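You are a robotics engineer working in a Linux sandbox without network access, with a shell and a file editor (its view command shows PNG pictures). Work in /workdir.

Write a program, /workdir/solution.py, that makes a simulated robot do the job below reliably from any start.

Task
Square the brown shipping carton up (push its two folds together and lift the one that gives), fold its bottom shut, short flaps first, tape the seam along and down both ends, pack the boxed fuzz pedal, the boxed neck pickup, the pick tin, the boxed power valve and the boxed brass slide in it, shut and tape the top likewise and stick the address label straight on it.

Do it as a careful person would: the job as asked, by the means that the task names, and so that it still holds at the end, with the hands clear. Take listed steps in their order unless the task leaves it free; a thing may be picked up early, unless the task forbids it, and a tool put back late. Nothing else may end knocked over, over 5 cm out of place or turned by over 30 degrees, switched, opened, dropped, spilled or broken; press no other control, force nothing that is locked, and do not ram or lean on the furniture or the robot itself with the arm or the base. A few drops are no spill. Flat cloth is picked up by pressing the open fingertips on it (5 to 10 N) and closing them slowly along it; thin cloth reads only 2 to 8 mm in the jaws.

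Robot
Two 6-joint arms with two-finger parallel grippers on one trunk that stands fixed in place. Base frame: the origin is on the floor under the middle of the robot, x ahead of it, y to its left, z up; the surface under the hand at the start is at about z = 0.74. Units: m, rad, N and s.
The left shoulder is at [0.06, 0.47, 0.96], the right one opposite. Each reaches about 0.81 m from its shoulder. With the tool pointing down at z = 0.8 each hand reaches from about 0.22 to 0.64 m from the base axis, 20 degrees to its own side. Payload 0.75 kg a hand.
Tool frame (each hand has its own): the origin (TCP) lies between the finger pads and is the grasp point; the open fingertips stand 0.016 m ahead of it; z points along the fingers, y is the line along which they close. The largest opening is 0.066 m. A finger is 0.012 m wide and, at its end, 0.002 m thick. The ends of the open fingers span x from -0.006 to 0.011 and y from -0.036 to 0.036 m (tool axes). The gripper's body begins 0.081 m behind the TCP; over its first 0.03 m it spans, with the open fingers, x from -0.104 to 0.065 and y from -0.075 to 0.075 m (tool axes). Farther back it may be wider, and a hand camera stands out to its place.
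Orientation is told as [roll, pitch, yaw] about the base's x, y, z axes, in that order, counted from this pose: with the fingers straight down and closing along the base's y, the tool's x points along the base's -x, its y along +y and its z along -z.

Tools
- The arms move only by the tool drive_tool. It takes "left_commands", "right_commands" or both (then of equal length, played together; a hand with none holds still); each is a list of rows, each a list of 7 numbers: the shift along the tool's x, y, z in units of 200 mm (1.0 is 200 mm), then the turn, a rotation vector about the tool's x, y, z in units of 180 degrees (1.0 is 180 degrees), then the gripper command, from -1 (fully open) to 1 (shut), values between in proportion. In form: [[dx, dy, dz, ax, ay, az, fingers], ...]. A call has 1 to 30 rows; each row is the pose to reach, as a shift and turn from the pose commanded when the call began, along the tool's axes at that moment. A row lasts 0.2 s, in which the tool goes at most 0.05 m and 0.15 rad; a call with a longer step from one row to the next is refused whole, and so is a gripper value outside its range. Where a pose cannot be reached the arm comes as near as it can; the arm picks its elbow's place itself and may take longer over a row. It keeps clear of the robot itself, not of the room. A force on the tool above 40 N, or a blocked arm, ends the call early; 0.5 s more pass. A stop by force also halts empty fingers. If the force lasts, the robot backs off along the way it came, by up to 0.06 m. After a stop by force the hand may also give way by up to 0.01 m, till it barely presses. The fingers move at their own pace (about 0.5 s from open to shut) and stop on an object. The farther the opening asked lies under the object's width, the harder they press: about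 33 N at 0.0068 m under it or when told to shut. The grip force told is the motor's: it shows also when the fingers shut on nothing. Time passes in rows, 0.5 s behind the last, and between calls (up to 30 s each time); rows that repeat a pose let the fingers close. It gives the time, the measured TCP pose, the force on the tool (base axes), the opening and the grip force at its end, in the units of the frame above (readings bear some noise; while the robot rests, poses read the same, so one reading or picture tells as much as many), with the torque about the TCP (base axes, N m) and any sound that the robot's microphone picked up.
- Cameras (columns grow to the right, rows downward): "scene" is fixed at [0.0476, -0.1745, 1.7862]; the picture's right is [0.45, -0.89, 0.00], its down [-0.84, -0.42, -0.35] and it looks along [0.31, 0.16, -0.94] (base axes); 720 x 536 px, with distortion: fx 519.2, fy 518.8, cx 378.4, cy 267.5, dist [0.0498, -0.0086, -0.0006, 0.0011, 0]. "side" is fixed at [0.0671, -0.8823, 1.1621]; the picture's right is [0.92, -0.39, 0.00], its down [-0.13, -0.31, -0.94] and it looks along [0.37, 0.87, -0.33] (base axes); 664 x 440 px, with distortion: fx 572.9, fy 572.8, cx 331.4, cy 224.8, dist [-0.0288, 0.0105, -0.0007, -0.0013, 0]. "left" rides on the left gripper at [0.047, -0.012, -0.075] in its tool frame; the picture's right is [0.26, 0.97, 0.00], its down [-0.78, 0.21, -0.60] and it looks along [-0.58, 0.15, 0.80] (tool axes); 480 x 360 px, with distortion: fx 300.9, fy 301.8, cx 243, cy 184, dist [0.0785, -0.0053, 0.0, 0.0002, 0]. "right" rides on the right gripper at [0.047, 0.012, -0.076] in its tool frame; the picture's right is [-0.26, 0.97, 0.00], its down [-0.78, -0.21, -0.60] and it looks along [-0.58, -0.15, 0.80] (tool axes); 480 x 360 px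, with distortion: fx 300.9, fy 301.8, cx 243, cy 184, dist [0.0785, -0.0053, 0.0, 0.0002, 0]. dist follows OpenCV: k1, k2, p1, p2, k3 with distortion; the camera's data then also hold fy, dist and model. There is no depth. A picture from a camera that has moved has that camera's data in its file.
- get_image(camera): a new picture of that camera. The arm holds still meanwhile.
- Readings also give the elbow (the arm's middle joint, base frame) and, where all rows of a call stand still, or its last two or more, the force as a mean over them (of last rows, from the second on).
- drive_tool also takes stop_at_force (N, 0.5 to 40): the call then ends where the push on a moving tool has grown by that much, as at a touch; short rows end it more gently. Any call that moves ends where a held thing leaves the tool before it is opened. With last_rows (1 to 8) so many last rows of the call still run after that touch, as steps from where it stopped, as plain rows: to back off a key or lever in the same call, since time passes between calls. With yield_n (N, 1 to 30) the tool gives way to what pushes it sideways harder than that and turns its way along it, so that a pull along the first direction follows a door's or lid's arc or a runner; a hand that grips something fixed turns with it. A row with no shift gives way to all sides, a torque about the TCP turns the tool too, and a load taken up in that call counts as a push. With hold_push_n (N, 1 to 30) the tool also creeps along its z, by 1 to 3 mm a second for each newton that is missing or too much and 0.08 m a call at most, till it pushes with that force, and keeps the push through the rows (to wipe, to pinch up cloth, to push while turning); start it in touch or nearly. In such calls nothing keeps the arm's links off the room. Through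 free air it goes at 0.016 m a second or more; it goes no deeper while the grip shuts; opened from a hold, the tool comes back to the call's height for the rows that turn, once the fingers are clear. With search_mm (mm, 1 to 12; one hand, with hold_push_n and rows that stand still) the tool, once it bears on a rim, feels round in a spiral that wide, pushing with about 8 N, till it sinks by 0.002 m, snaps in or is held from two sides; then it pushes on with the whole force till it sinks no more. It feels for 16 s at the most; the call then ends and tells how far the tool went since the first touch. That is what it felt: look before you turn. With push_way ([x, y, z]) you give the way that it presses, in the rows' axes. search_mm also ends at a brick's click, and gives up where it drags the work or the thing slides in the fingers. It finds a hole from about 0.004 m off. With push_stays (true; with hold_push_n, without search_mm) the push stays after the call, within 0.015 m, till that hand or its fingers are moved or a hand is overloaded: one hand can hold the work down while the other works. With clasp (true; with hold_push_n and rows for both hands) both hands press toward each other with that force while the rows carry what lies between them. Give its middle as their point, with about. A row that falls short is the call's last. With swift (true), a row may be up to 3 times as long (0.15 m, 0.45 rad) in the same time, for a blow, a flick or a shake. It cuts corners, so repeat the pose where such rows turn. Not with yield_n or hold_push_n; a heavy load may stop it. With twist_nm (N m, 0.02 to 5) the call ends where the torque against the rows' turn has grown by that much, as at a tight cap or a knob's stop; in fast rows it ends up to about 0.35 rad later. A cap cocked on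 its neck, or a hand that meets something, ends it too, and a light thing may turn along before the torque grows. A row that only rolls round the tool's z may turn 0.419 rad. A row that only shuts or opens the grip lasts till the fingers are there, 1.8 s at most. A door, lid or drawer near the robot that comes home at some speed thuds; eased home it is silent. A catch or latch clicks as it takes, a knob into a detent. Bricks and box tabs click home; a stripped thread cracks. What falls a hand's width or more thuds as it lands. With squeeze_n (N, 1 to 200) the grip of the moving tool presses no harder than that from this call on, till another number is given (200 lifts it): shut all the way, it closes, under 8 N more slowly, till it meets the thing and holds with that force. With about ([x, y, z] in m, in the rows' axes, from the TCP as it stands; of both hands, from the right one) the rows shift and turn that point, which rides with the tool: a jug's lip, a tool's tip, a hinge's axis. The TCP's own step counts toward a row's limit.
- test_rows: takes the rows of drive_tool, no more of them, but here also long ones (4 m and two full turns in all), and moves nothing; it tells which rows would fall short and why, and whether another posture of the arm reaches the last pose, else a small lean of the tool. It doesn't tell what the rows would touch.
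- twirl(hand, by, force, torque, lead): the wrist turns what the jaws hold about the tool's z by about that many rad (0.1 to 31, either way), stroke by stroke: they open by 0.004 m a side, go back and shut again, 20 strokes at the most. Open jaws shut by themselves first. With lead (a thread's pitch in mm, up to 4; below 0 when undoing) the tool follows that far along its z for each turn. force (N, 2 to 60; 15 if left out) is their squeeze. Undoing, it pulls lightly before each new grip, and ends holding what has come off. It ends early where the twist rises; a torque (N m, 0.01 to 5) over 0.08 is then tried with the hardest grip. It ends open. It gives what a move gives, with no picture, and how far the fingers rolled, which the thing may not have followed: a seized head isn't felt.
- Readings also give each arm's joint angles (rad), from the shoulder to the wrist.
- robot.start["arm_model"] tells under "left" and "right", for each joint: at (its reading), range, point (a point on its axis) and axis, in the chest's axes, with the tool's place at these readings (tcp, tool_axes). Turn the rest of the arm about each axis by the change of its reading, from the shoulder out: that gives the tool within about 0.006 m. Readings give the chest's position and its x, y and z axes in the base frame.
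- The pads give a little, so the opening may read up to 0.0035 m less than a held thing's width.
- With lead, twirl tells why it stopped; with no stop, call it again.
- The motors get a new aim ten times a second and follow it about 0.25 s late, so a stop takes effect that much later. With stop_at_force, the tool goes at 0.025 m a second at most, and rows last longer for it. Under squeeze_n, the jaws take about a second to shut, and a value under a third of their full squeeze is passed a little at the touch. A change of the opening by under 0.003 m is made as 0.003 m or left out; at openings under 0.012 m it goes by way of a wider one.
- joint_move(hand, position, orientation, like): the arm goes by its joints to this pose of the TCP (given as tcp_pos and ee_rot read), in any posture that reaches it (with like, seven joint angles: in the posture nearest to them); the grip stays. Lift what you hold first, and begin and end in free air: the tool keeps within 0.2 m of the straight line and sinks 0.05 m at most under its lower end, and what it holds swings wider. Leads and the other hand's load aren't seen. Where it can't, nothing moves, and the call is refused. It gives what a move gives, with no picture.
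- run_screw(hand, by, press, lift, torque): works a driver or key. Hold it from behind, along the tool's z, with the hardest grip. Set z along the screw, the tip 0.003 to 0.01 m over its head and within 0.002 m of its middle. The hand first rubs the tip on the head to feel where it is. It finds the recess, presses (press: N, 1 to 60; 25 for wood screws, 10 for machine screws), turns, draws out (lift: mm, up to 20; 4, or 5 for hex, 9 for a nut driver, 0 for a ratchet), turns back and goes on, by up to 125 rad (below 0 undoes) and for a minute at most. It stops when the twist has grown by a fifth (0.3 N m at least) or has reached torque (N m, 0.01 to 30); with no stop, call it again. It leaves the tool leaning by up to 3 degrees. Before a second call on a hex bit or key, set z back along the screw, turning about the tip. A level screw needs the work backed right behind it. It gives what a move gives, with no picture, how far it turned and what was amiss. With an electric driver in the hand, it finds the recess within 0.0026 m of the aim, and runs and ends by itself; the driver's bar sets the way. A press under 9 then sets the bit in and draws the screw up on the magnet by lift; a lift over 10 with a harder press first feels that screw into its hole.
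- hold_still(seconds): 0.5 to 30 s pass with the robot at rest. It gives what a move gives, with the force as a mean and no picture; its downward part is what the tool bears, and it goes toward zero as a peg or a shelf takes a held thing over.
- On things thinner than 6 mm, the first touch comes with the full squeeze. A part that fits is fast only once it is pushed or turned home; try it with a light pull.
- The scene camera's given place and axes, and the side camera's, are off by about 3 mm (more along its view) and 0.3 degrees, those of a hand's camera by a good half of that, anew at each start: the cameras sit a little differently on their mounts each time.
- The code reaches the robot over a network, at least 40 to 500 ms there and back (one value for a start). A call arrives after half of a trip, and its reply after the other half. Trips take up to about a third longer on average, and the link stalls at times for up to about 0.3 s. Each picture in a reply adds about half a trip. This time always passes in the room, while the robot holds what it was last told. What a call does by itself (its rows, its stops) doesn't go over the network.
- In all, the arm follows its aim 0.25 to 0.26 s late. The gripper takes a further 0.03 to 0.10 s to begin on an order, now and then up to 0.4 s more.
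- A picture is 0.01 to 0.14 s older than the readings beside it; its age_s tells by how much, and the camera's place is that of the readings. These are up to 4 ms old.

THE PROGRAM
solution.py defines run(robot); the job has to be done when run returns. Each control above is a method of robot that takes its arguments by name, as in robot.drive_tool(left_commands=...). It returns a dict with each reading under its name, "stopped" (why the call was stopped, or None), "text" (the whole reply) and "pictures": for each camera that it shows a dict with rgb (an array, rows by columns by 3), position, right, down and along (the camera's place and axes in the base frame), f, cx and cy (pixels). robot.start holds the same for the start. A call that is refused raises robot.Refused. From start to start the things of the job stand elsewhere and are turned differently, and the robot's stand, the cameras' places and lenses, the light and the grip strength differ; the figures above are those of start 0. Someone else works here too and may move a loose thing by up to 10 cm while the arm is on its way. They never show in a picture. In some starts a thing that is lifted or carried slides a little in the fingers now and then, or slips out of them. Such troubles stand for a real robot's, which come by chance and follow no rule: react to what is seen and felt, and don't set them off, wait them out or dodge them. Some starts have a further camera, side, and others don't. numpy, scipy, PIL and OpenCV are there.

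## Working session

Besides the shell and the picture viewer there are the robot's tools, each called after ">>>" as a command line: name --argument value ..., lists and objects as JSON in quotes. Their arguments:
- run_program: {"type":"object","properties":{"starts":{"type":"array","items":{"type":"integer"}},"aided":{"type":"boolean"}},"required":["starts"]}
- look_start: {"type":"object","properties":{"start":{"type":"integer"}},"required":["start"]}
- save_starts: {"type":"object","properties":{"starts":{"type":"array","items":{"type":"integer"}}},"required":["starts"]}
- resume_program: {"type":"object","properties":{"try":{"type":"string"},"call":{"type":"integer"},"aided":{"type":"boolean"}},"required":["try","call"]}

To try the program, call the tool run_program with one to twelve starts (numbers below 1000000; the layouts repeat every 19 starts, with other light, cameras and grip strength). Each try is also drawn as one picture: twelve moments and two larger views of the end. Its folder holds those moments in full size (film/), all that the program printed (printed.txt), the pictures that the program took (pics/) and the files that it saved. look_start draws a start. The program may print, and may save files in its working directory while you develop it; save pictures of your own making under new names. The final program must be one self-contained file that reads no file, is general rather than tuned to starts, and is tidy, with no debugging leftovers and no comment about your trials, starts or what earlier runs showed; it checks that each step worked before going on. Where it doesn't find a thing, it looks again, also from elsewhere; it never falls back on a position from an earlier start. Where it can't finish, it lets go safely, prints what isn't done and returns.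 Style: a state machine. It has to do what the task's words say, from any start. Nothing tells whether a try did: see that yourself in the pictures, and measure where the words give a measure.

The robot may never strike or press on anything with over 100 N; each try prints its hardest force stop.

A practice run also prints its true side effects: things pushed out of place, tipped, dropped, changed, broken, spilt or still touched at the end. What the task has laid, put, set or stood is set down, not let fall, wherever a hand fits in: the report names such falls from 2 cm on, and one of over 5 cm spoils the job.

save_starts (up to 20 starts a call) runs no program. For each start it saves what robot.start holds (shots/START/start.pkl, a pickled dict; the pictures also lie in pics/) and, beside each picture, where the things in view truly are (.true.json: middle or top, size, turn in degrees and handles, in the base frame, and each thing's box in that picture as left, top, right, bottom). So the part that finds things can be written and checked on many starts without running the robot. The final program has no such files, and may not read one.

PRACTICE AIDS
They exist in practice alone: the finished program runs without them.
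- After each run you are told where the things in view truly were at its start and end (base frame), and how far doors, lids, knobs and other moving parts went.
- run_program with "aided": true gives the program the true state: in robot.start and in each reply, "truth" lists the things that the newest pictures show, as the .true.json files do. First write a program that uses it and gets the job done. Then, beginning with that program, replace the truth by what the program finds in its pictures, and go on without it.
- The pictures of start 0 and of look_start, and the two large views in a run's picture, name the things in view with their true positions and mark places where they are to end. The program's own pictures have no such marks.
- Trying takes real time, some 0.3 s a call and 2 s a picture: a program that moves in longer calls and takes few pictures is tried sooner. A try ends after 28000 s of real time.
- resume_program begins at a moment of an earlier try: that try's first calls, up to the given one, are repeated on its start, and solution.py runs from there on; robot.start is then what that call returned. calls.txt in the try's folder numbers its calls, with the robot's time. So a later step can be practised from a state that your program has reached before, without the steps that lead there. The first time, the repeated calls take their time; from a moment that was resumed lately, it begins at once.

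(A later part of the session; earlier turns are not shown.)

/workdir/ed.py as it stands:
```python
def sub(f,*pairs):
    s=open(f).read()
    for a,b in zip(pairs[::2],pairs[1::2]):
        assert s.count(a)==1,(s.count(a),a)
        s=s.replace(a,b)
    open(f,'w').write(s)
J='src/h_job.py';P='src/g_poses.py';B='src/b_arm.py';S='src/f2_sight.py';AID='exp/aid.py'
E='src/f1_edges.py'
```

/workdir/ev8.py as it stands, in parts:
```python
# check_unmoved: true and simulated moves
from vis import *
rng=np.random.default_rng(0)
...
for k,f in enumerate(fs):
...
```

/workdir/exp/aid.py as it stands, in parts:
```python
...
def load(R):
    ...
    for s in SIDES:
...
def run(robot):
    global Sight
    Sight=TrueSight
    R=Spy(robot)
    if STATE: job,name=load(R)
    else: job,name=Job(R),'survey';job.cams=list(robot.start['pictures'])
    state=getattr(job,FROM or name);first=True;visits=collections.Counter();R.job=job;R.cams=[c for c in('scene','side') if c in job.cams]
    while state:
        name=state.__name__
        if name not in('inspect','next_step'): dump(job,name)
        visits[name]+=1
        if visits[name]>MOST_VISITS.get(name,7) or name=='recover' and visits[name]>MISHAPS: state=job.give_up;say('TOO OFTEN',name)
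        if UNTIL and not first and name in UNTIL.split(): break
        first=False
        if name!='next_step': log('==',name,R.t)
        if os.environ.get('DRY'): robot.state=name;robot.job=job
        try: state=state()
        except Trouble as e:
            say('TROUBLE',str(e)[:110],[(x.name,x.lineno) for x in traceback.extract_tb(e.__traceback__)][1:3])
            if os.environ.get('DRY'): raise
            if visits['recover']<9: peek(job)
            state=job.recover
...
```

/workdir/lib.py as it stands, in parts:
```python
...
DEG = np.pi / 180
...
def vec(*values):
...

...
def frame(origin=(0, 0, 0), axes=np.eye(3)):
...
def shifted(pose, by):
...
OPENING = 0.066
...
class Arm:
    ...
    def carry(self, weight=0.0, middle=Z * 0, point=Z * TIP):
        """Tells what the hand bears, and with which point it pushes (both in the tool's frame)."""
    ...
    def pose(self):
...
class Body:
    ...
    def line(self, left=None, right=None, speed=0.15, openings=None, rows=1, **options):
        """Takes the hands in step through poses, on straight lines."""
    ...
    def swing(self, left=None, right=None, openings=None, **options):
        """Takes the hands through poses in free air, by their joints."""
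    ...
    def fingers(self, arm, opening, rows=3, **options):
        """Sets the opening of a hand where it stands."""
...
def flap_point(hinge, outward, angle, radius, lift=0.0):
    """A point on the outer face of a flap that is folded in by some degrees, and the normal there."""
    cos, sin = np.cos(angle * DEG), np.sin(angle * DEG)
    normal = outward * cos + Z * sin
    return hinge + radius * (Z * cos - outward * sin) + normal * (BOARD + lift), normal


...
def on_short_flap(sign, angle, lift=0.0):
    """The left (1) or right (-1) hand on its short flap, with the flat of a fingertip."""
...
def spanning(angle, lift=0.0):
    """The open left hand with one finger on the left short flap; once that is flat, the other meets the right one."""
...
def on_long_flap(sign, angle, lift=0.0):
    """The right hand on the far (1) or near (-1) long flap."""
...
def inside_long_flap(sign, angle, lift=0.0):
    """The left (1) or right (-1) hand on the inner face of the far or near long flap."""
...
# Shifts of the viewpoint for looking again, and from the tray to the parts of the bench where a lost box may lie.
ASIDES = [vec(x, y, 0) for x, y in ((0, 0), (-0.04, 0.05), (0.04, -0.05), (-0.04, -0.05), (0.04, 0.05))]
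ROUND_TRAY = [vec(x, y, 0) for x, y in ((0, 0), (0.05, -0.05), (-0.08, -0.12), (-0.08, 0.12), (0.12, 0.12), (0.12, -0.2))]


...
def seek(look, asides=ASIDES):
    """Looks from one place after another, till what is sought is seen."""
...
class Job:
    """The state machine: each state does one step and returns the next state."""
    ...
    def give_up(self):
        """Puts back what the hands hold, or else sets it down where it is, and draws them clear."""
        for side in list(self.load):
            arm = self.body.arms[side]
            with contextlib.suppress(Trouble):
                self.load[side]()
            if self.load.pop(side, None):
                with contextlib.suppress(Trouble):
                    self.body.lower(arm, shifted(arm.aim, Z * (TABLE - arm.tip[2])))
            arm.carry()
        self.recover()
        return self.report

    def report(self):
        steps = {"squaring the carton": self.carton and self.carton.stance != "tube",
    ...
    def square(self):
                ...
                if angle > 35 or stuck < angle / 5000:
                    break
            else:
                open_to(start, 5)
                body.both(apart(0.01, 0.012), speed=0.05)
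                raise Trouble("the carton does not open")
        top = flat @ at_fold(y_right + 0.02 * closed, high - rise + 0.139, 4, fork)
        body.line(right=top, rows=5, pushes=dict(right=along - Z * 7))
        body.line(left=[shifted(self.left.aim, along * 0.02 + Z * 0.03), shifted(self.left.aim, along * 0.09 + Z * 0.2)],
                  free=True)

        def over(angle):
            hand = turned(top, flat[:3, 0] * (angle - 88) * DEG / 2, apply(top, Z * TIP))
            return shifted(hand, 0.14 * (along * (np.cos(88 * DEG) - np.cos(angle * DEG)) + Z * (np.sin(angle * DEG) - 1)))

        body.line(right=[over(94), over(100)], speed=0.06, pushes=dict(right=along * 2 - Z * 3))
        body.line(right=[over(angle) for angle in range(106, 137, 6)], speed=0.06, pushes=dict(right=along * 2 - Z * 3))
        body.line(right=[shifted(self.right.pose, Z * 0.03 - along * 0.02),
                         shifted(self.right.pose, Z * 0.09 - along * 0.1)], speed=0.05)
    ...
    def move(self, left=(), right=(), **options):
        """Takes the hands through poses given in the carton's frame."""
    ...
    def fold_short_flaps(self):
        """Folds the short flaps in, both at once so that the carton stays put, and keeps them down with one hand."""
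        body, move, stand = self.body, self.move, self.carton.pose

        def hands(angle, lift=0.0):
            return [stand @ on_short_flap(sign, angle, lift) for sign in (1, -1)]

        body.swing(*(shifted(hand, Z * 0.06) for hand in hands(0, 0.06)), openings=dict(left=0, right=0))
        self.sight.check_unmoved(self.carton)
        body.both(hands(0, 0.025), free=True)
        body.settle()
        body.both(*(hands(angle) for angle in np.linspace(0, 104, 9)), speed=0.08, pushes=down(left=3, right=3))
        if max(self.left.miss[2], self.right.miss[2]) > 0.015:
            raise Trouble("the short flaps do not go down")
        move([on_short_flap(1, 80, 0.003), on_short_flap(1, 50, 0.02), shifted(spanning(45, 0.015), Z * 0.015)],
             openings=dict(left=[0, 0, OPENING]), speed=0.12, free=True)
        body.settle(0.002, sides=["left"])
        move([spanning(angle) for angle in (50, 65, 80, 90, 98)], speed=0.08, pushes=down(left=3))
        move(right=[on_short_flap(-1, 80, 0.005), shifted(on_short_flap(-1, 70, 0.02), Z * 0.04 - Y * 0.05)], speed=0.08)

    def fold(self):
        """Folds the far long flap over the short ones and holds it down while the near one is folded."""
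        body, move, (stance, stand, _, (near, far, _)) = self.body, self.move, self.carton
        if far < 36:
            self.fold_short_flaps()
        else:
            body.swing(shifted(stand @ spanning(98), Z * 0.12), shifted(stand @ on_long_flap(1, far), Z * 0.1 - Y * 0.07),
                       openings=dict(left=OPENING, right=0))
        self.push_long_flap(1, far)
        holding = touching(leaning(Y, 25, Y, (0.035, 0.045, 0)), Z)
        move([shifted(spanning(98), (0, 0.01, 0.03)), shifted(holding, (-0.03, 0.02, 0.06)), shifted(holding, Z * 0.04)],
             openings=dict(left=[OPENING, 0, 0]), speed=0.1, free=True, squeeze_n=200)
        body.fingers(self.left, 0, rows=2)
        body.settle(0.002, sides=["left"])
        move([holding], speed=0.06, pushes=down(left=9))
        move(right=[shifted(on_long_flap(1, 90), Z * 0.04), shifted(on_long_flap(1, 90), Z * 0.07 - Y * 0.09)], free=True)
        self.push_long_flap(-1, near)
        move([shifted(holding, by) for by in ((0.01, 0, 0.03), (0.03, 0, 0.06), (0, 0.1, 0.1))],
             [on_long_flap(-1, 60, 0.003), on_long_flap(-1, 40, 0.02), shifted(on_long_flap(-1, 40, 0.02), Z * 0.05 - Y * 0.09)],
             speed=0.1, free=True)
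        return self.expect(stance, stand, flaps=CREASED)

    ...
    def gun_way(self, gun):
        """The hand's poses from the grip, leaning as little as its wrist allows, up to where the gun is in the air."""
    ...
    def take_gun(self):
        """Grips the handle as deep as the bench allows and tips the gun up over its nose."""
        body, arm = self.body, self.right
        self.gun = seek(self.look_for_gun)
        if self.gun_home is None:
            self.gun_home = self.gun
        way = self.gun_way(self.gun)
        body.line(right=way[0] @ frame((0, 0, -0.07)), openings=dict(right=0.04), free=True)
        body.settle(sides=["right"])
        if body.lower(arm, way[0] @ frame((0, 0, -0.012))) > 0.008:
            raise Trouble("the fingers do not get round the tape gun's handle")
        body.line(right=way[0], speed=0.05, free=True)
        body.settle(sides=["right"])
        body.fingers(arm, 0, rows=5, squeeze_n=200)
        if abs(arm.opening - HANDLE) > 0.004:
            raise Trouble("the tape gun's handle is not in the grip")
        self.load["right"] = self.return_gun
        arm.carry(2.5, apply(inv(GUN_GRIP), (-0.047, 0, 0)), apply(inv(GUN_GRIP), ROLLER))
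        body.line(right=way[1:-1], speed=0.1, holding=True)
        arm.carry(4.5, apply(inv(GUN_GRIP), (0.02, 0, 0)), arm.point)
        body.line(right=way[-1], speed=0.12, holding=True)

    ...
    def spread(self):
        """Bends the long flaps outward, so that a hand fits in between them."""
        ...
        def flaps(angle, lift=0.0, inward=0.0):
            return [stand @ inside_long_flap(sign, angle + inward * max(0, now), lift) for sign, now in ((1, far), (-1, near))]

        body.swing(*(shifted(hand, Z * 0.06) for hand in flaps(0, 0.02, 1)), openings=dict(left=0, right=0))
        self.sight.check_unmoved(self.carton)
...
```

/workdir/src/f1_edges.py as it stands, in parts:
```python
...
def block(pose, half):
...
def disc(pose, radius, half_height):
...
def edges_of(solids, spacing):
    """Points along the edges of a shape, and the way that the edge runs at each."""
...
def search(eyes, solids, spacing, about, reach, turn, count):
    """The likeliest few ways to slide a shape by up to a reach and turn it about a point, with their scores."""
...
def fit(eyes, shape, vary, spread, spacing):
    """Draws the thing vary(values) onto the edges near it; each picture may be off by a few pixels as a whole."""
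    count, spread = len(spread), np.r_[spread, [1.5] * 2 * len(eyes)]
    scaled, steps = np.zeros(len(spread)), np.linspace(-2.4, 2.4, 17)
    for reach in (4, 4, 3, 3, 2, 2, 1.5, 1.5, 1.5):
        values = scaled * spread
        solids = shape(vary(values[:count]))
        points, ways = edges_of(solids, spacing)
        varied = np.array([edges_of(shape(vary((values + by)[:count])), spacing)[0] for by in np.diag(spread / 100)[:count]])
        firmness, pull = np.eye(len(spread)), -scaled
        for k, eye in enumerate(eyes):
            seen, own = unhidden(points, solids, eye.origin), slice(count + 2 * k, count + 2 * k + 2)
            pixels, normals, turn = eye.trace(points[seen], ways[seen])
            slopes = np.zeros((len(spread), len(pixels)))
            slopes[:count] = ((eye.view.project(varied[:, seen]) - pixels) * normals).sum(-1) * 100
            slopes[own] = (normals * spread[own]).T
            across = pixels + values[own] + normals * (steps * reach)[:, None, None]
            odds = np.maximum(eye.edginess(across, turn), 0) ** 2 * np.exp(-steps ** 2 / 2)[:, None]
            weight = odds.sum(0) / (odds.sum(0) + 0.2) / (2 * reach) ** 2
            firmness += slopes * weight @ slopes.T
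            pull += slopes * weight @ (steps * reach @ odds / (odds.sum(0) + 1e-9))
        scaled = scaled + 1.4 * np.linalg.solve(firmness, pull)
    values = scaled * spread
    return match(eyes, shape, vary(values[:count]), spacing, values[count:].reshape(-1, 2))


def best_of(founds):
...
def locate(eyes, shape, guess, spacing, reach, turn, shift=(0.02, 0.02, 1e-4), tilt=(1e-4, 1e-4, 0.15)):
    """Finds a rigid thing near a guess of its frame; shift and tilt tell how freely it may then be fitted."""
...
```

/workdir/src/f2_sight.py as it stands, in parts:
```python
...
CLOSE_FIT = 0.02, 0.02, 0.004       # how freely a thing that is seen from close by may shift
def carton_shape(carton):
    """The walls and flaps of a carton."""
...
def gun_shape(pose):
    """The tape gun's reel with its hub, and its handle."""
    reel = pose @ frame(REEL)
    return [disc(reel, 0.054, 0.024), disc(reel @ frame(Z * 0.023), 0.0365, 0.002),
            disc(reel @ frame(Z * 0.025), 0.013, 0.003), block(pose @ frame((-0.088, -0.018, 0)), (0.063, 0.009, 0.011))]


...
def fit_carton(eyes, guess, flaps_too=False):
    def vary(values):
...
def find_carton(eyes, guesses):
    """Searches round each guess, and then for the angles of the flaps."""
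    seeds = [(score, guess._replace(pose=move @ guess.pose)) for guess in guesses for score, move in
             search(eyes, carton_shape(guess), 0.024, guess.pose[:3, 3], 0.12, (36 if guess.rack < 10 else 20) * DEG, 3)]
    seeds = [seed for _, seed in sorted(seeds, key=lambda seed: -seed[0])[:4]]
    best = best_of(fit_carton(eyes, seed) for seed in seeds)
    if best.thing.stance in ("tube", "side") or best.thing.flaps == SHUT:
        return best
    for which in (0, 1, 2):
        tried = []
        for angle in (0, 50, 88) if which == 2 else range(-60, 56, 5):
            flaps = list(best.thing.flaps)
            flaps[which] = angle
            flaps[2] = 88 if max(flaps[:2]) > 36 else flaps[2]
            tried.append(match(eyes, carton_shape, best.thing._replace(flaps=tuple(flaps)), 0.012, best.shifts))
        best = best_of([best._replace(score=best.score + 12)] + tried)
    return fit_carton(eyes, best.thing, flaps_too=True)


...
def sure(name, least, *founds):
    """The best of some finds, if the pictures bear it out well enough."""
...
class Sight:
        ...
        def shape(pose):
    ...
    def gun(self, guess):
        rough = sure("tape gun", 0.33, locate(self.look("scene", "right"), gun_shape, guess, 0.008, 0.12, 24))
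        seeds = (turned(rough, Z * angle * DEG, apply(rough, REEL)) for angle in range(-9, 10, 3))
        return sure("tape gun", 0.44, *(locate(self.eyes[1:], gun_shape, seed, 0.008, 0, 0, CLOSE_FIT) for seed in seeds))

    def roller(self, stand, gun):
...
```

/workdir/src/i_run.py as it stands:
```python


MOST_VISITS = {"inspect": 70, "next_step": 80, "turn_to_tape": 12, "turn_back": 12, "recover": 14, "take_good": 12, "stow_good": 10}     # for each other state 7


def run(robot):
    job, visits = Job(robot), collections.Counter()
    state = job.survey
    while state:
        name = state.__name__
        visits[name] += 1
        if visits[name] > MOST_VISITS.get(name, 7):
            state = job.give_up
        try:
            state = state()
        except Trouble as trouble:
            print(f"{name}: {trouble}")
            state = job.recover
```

```bash
cd /workdir && export OMP_NUM_THREADS=1 && python3 - <<'E'
from ed import *
sub('src/f1_edges.py','''        varied = np.array([edges_of(shape(vary((values + by)[:count])), spacing)[0] for by in np.diag(spread / 100)[:count]])
''','''        nearby = values[:count] + np.diag(spread[:count] / 100)
        varied = np.array([edges_of(shape(vary(other)), spacing)[0] for other in nearby])
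''')
sub('src/f2_sight.py','''    return [disc(reel, 0.054, 0.024), disc(reel @ frame(Z * 0.023), 0.0365, 0.002),
            disc(reel @ frame(Z * 0.025), 0.013, 0.003), block(pose @ frame((-0.088, -0.018, 0)), (0.063, 0.009, 0.011))]
''','''    hub = [disc(reel @ frame(Z * 0.023), 0.0365, 0.002), disc(reel @ frame(Z * 0.025), 0.013, 0.003)]
    return [disc(reel, 0.054, 0.024), *hub, block(pose @ frame((-0.088, -0.018, 0)), (0.063, 0.009, 0.011))]
''','''    seeds = [(score, guess._replace(pose=move @ guess.pose)) for guess in guesses for score, move in
             search(eyes, carton_shape(guess), 0.024, guess.pose[:3, 3], 0.12, (36 if guess.rack < 10 else 20) * DEG, 3)]
    seeds = [seed for _, seed in sorted(seeds, key=lambda seed: -seed[0])[:4]]
    best = best_of(fit_carton(eyes, seed) for seed in seeds)
''','''    seeds = []
    for guess in guesses:
        moves = search(eyes, carton_shape(guess), 0.024, guess.pose[:3, 3], 0.12, (36 if guess.rack < 10 else 20) * DEG, 3)
        seeds += [(score, guess._replace(pose=move @ guess.pose)) for score, move in moves]
    best = best_of(fit_carton(eyes, seed) for _, seed in sorted(seeds, key=lambda seed: -seed[0])[:4])
'''.replace('''        moves = search(eyes, carton_shape(guess), 0.024, guess.pose[:3, 3], 0.12, (36 if guess.rack < 10 else 20) * DEG, 3)
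''','''        turn = (36 if guess.rack < 10 else 20) * DEG
        moves = search(eyes, carton_shape(guess), 0.024, guess.pose[:3, 3], 0.12, turn, 3)
'''),'''        return sure("tape gun", 0.44, *(locate(self.eyes[1:], gun_shape, seed, 0.008, 0, 0, CLOSE_FIT) for seed in seeds))
''','''        founds = (locate(self.eyes[1:], gun_shape, seed, 0.008, 0, 0, CLOSE_FIT) for seed in seeds)
        return sure("tape gun", 0.44, *founds)
''')
sub(J,'''ROUND_TRAY = [vec(x, y, 0) for x, y in ((0, 0), (0.05, -0.05), (-0.08, -0.12), (-0.08, 0.12), (0.12, 0.12), (0.12, -0.2))]
''','''ROUND_TRAY = [vec(x, y, 0) / 100 for x, y in ((0, 0), (5, -5), (-8, -12), (-8, 12), (12, 12), (12, -20))]
''','''ASIDES = [vec(x, y, 0) for x, y in ((0, 0), (-0.04, 0.05), (0.04, -0.05), (-0.04, -0.05), (0.04, 0.05))]
''','''ASIDES = [vec(x, y, 0) / 100 for x, y in ((0, 0), (-4, 5), (4, -5), (-4, -5), (4, 5))]
''','''        body.line(left=[shifted(self.left.aim, along * 0.02 + Z * 0.03), shifted(self.left.aim, along * 0.09 + Z * 0.2)],
                  free=True)
''','''        body.line(left=[shifted(self.left.aim, along * y + Z * z) for y, z in ((0.02, 0.03), (0.09, 0.2))], free=True)
''','''            return shifted(hand, 0.14 * (along * (np.cos(88 * DEG) - np.cos(angle * DEG)) + Z * (np.sin(angle * DEG) - 1)))
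''','''            cos, sin = np.cos(angle * DEG), np.sin(angle * DEG)
            return shifted(hand, 0.14 * (along * (np.cos(88 * DEG) - cos) + Z * (sin - 1)))
''','''        move(right=[on_short_flap(-1, 80, 0.005), shifted(on_short_flap(-1, 70, 0.02), Z * 0.04 - Y * 0.05)], speed=0.08)
''','''        clear = shifted(on_short_flap(-1, 70, 0.02), Z * 0.04 - Y * 0.05)
        move(right=[on_short_flap(-1, 80, 0.005), clear], speed=0.08)
''','''            body.swing(shifted(stand @ spanning(98), Z * 0.12), shifted(stand @ on_long_flap(1, far), Z * 0.1 - Y * 0.07),
                       openings=dict(left=OPENING, right=0))
''','''            body.swing(shifted(stand @ spanning(98), Z * 0.12), openings=dict(left=OPENING, right=0),
                       right=shifted(stand @ on_long_flap(1, far), Z * 0.1 - Y * 0.07))
''','''        move([shifted(spanning(98), (0, 0.01, 0.03)), shifted(holding, (-0.03, 0.02, 0.06)), shifted(holding, Z * 0.04)],
             openings=dict(left=[OPENING, 0, 0]), speed=0.1, free=True, squeeze_n=200)
''','''        over = [shifted(holding, by) for by in ((-0.03, 0.02, 0.06), (0, 0, 0.04))]
        move([shifted(spanning(98), (0, 0.01, 0.03)), *over], openings=dict(left=[OPENING, 0, 0]), speed=0.1, free=True,
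             squeeze_n=200)
''','''        move(right=[shifted(on_long_flap(1, 90), Z * 0.04), shifted(on_long_flap(1, 90), Z * 0.07 - Y * 0.09)], free=True)
''','''        move(right=[shifted(on_long_flap(1, 90), by) for by in (Z * 0.04, Z * 0.07 - Y * 0.09)], free=True)
''','''        move([shifted(holding, by) for by in ((0.01, 0, 0.03), (0.03, 0, 0.06), (0, 0.1, 0.1))],
             [on_long_flap(-1, 60, 0.003), on_long_flap(-1, 40, 0.02), shifted(on_long_flap(-1, 40, 0.02), Z * 0.05 - Y * 0.09)],
             speed=0.1, free=True)
''','''        clear = on_long_flap(-1, 40, 0.02)
        move([shifted(holding, by) for by in ((0.01, 0, 0.03), (0.03, 0, 0.06), (0, 0.1, 0.1))],
             [on_long_flap(-1, 60, 0.003), clear, shifted(clear, Z * 0.05 - Y * 0.09)], speed=0.1, free=True)
''','''            return [stand @ inside_long_flap(sign, angle + inward * max(0, now), lift) for sign, now in ((1, far), (-1, near))]
''','''            return [stand @ inside_long_flap(sign, angle + inward * max(0, now), lift)
                    for sign, now in ((1, far), (-1, near))]
''','''        self.gun = seek(self.look_for_gun)
        if self.gun_home is None:
            self.gun_home = self.gun
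        way = self.gun_way(self.gun)
''','''        self.gun = seek(self.look_for_gun)
        if self.gun_home is None:
            self.gun_home = self.gun
        way = self.gun_way(self.gun)
''','''        arm.carry()
        del self.load["right"]
        body.fingers(arm, 0.04, rows=4)
''','''        arm.carry()
        del self.load["right"]
        self.gun = self.gun_home
        body.fingers(arm, 0.04, rows=4)
''')
open('src/i_run.py','w').write('''

# ---------------------------------------------------------------- running the state machine

# How often a state may be entered before the job is given up.
MOST_VISITS = collections.defaultdict(lambda: 7, inspect=70, next_step=80, turn_to_tape=12, turn_back=12, recover=14,
                                      take_good=12, stow_good=10)


def run(robot):
    job, visits = Job(robot), collections.Counter()
    state = job.survey
    while state:
        name = state.__name__
        visits[name] += 1
        if visits[name] > MOST_VISITS[name]:
            state = job.give_up
        try:
            state = state()
        except Trouble as trouble:
            print(f"{name}: {trouble}")
            state = job.recover
''')
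sub(AID,'MOST_VISITS.get(name,7)','MOST_VISITS[name]')
E
awk 'length>120{print FILENAME":"FNR": "length}' src/*; python3 build.py aid && SRC=0 timeout 550 python3 dry.py 0 3 7 12 16 2>&1 | tail -40; cat build.py
```

```text
start 0 [0.33  0.322] dry ok: 762 s, 388 calls
    square r-finger-gun 2@1395
    stand_up r-cam-gun 2@1463
    fold hands 3@1534
    lay_down r-rail-gun 6@1468
    set_upright l-cam-slide 6@1468
    stow_goodT l-rail-wall1 2@1775; l-finger-wall0 5@1783; l-finger-wall3 2@1775; l-finger-wall4 3@1783; l-finger-wall1 4@1783; l-rail-wall4 5@1775
    foldT hands 3@1534
    take_labelT r-finger-feeder -0@1813
    stick_labelT hands 1@1847
start 3 [0.43  0.322] dry ok: 767 s, 389 calls
    fold hands 3@1534
    set_upright r-rail-gun 4@1463
    stow_goodT l-rail-wall1 2@1775; l-finger-wall0 5@1783; l-finger-wall3 2@1775; l-finger-wall4 3@1783; l-finger-wall1 4@1783; l-rail-wall4 5@1775
    foldT hands 3@1534
    take_labelT r-finger-feeder -0@1813
    stick_labelT hands 1@1847
start 7 [0.43  0.272] dry ok: 769 s, 391 calls
    fold hands 3@1534
    stow_goodT l-rail-wall1 2@1775; l-finger-wall0 5@1783; l-finger-wall3 2@1775; l-finger-wall4 3@1783; l-finger-wall1 4@1783; l-rail-wall4 5@1775
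    foldT hands 3@1534
    take_labelT r-finger-feeder -0@1813
    stick_labelT hands 1@1847
start 12 [0.33  0.272] dry ok: 767 s, 389 calls
    stand_up r-cam-gun 2@1463
    fold hands 3@1534
    set_upright l-cam-slide 6@1468
    stow_goodT l-rail-wall1 2@1775; l-finger-wall0 5@1783; l-finger-wall3 2@1775; l-finger-wall4 3@1783; l-finger-wall1 4@1783; l-rail-wall4 5@1775
    foldT hands 3@1534
    take_labelT r-finger-feeder -0@1813
    stick_labelT hands 1@1847
start 16 [0.33  0.372] dry ok: 765 s, 388 calls
    centre l-q4 17@1372
    stand_up r-cam-gun 2@1463
    fold hands 3@1534
    set_upright r-rail-gun 4@1463
    stow_goodT l-rail-wall1 2@1775; l-finger-wall0 5@1783; l-finger-wall3 2@1775; l-finger-wall4 3@1783; l-finger-wall1 4@1783; l-rail-wall4 5@1775
    foldT hands 3@1534
    take_labelT r-finger-feeder -0@1813
    stick_labelT hands 1@1847
# build.py            -> final solution.py
# build.py aid [exp/x.py] [st=run/prefix] [FROM=.. UNTIL=.. TRUE=0]
import sys,glob,base64,zlib,pickle,os
s=''.join(open(f).read() for f in sorted(glob.glob('src/*.py')))
open('lib.py','w').write(s)
if len(sys.argv)>1:
    s+='\n'+open('exp/aid.py').read()
    for a in sys.argv[2:]:
        if a.startswith('st='):
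            r,n=a[3:].split('/');f=sorted(glob.glob('runs/%s/st_*%s*.pkl'%(r.replace(':','_start') if ':' in r else r+'*',n)))[0];d=pickle.load(open(f,'rb'))
            s+='\nSTATE=%r\n'%base64.b64encode(zlib.compress(open(f,'rb').read()))
            calls=[l.split() for l in open(os.path.dirname(f)+'/calls.txt')]
            print(f,'-> resume',os.path.basename(os.path.dirname(f)),'call',[c[0] for c in calls if abs(float(c[1])-d['t'])<.051 and c[3]!='get_image'])
        elif '=' in a:
            k,v=a.split('=');s+='\n%s=%r\n'%(k,int(v) if v.isdigit() else v)
        else: s+='\n'+open(a).read()
open('solution.py','w').write(s)
```

```bash
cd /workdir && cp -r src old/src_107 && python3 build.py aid
```

```text
(no output)
```

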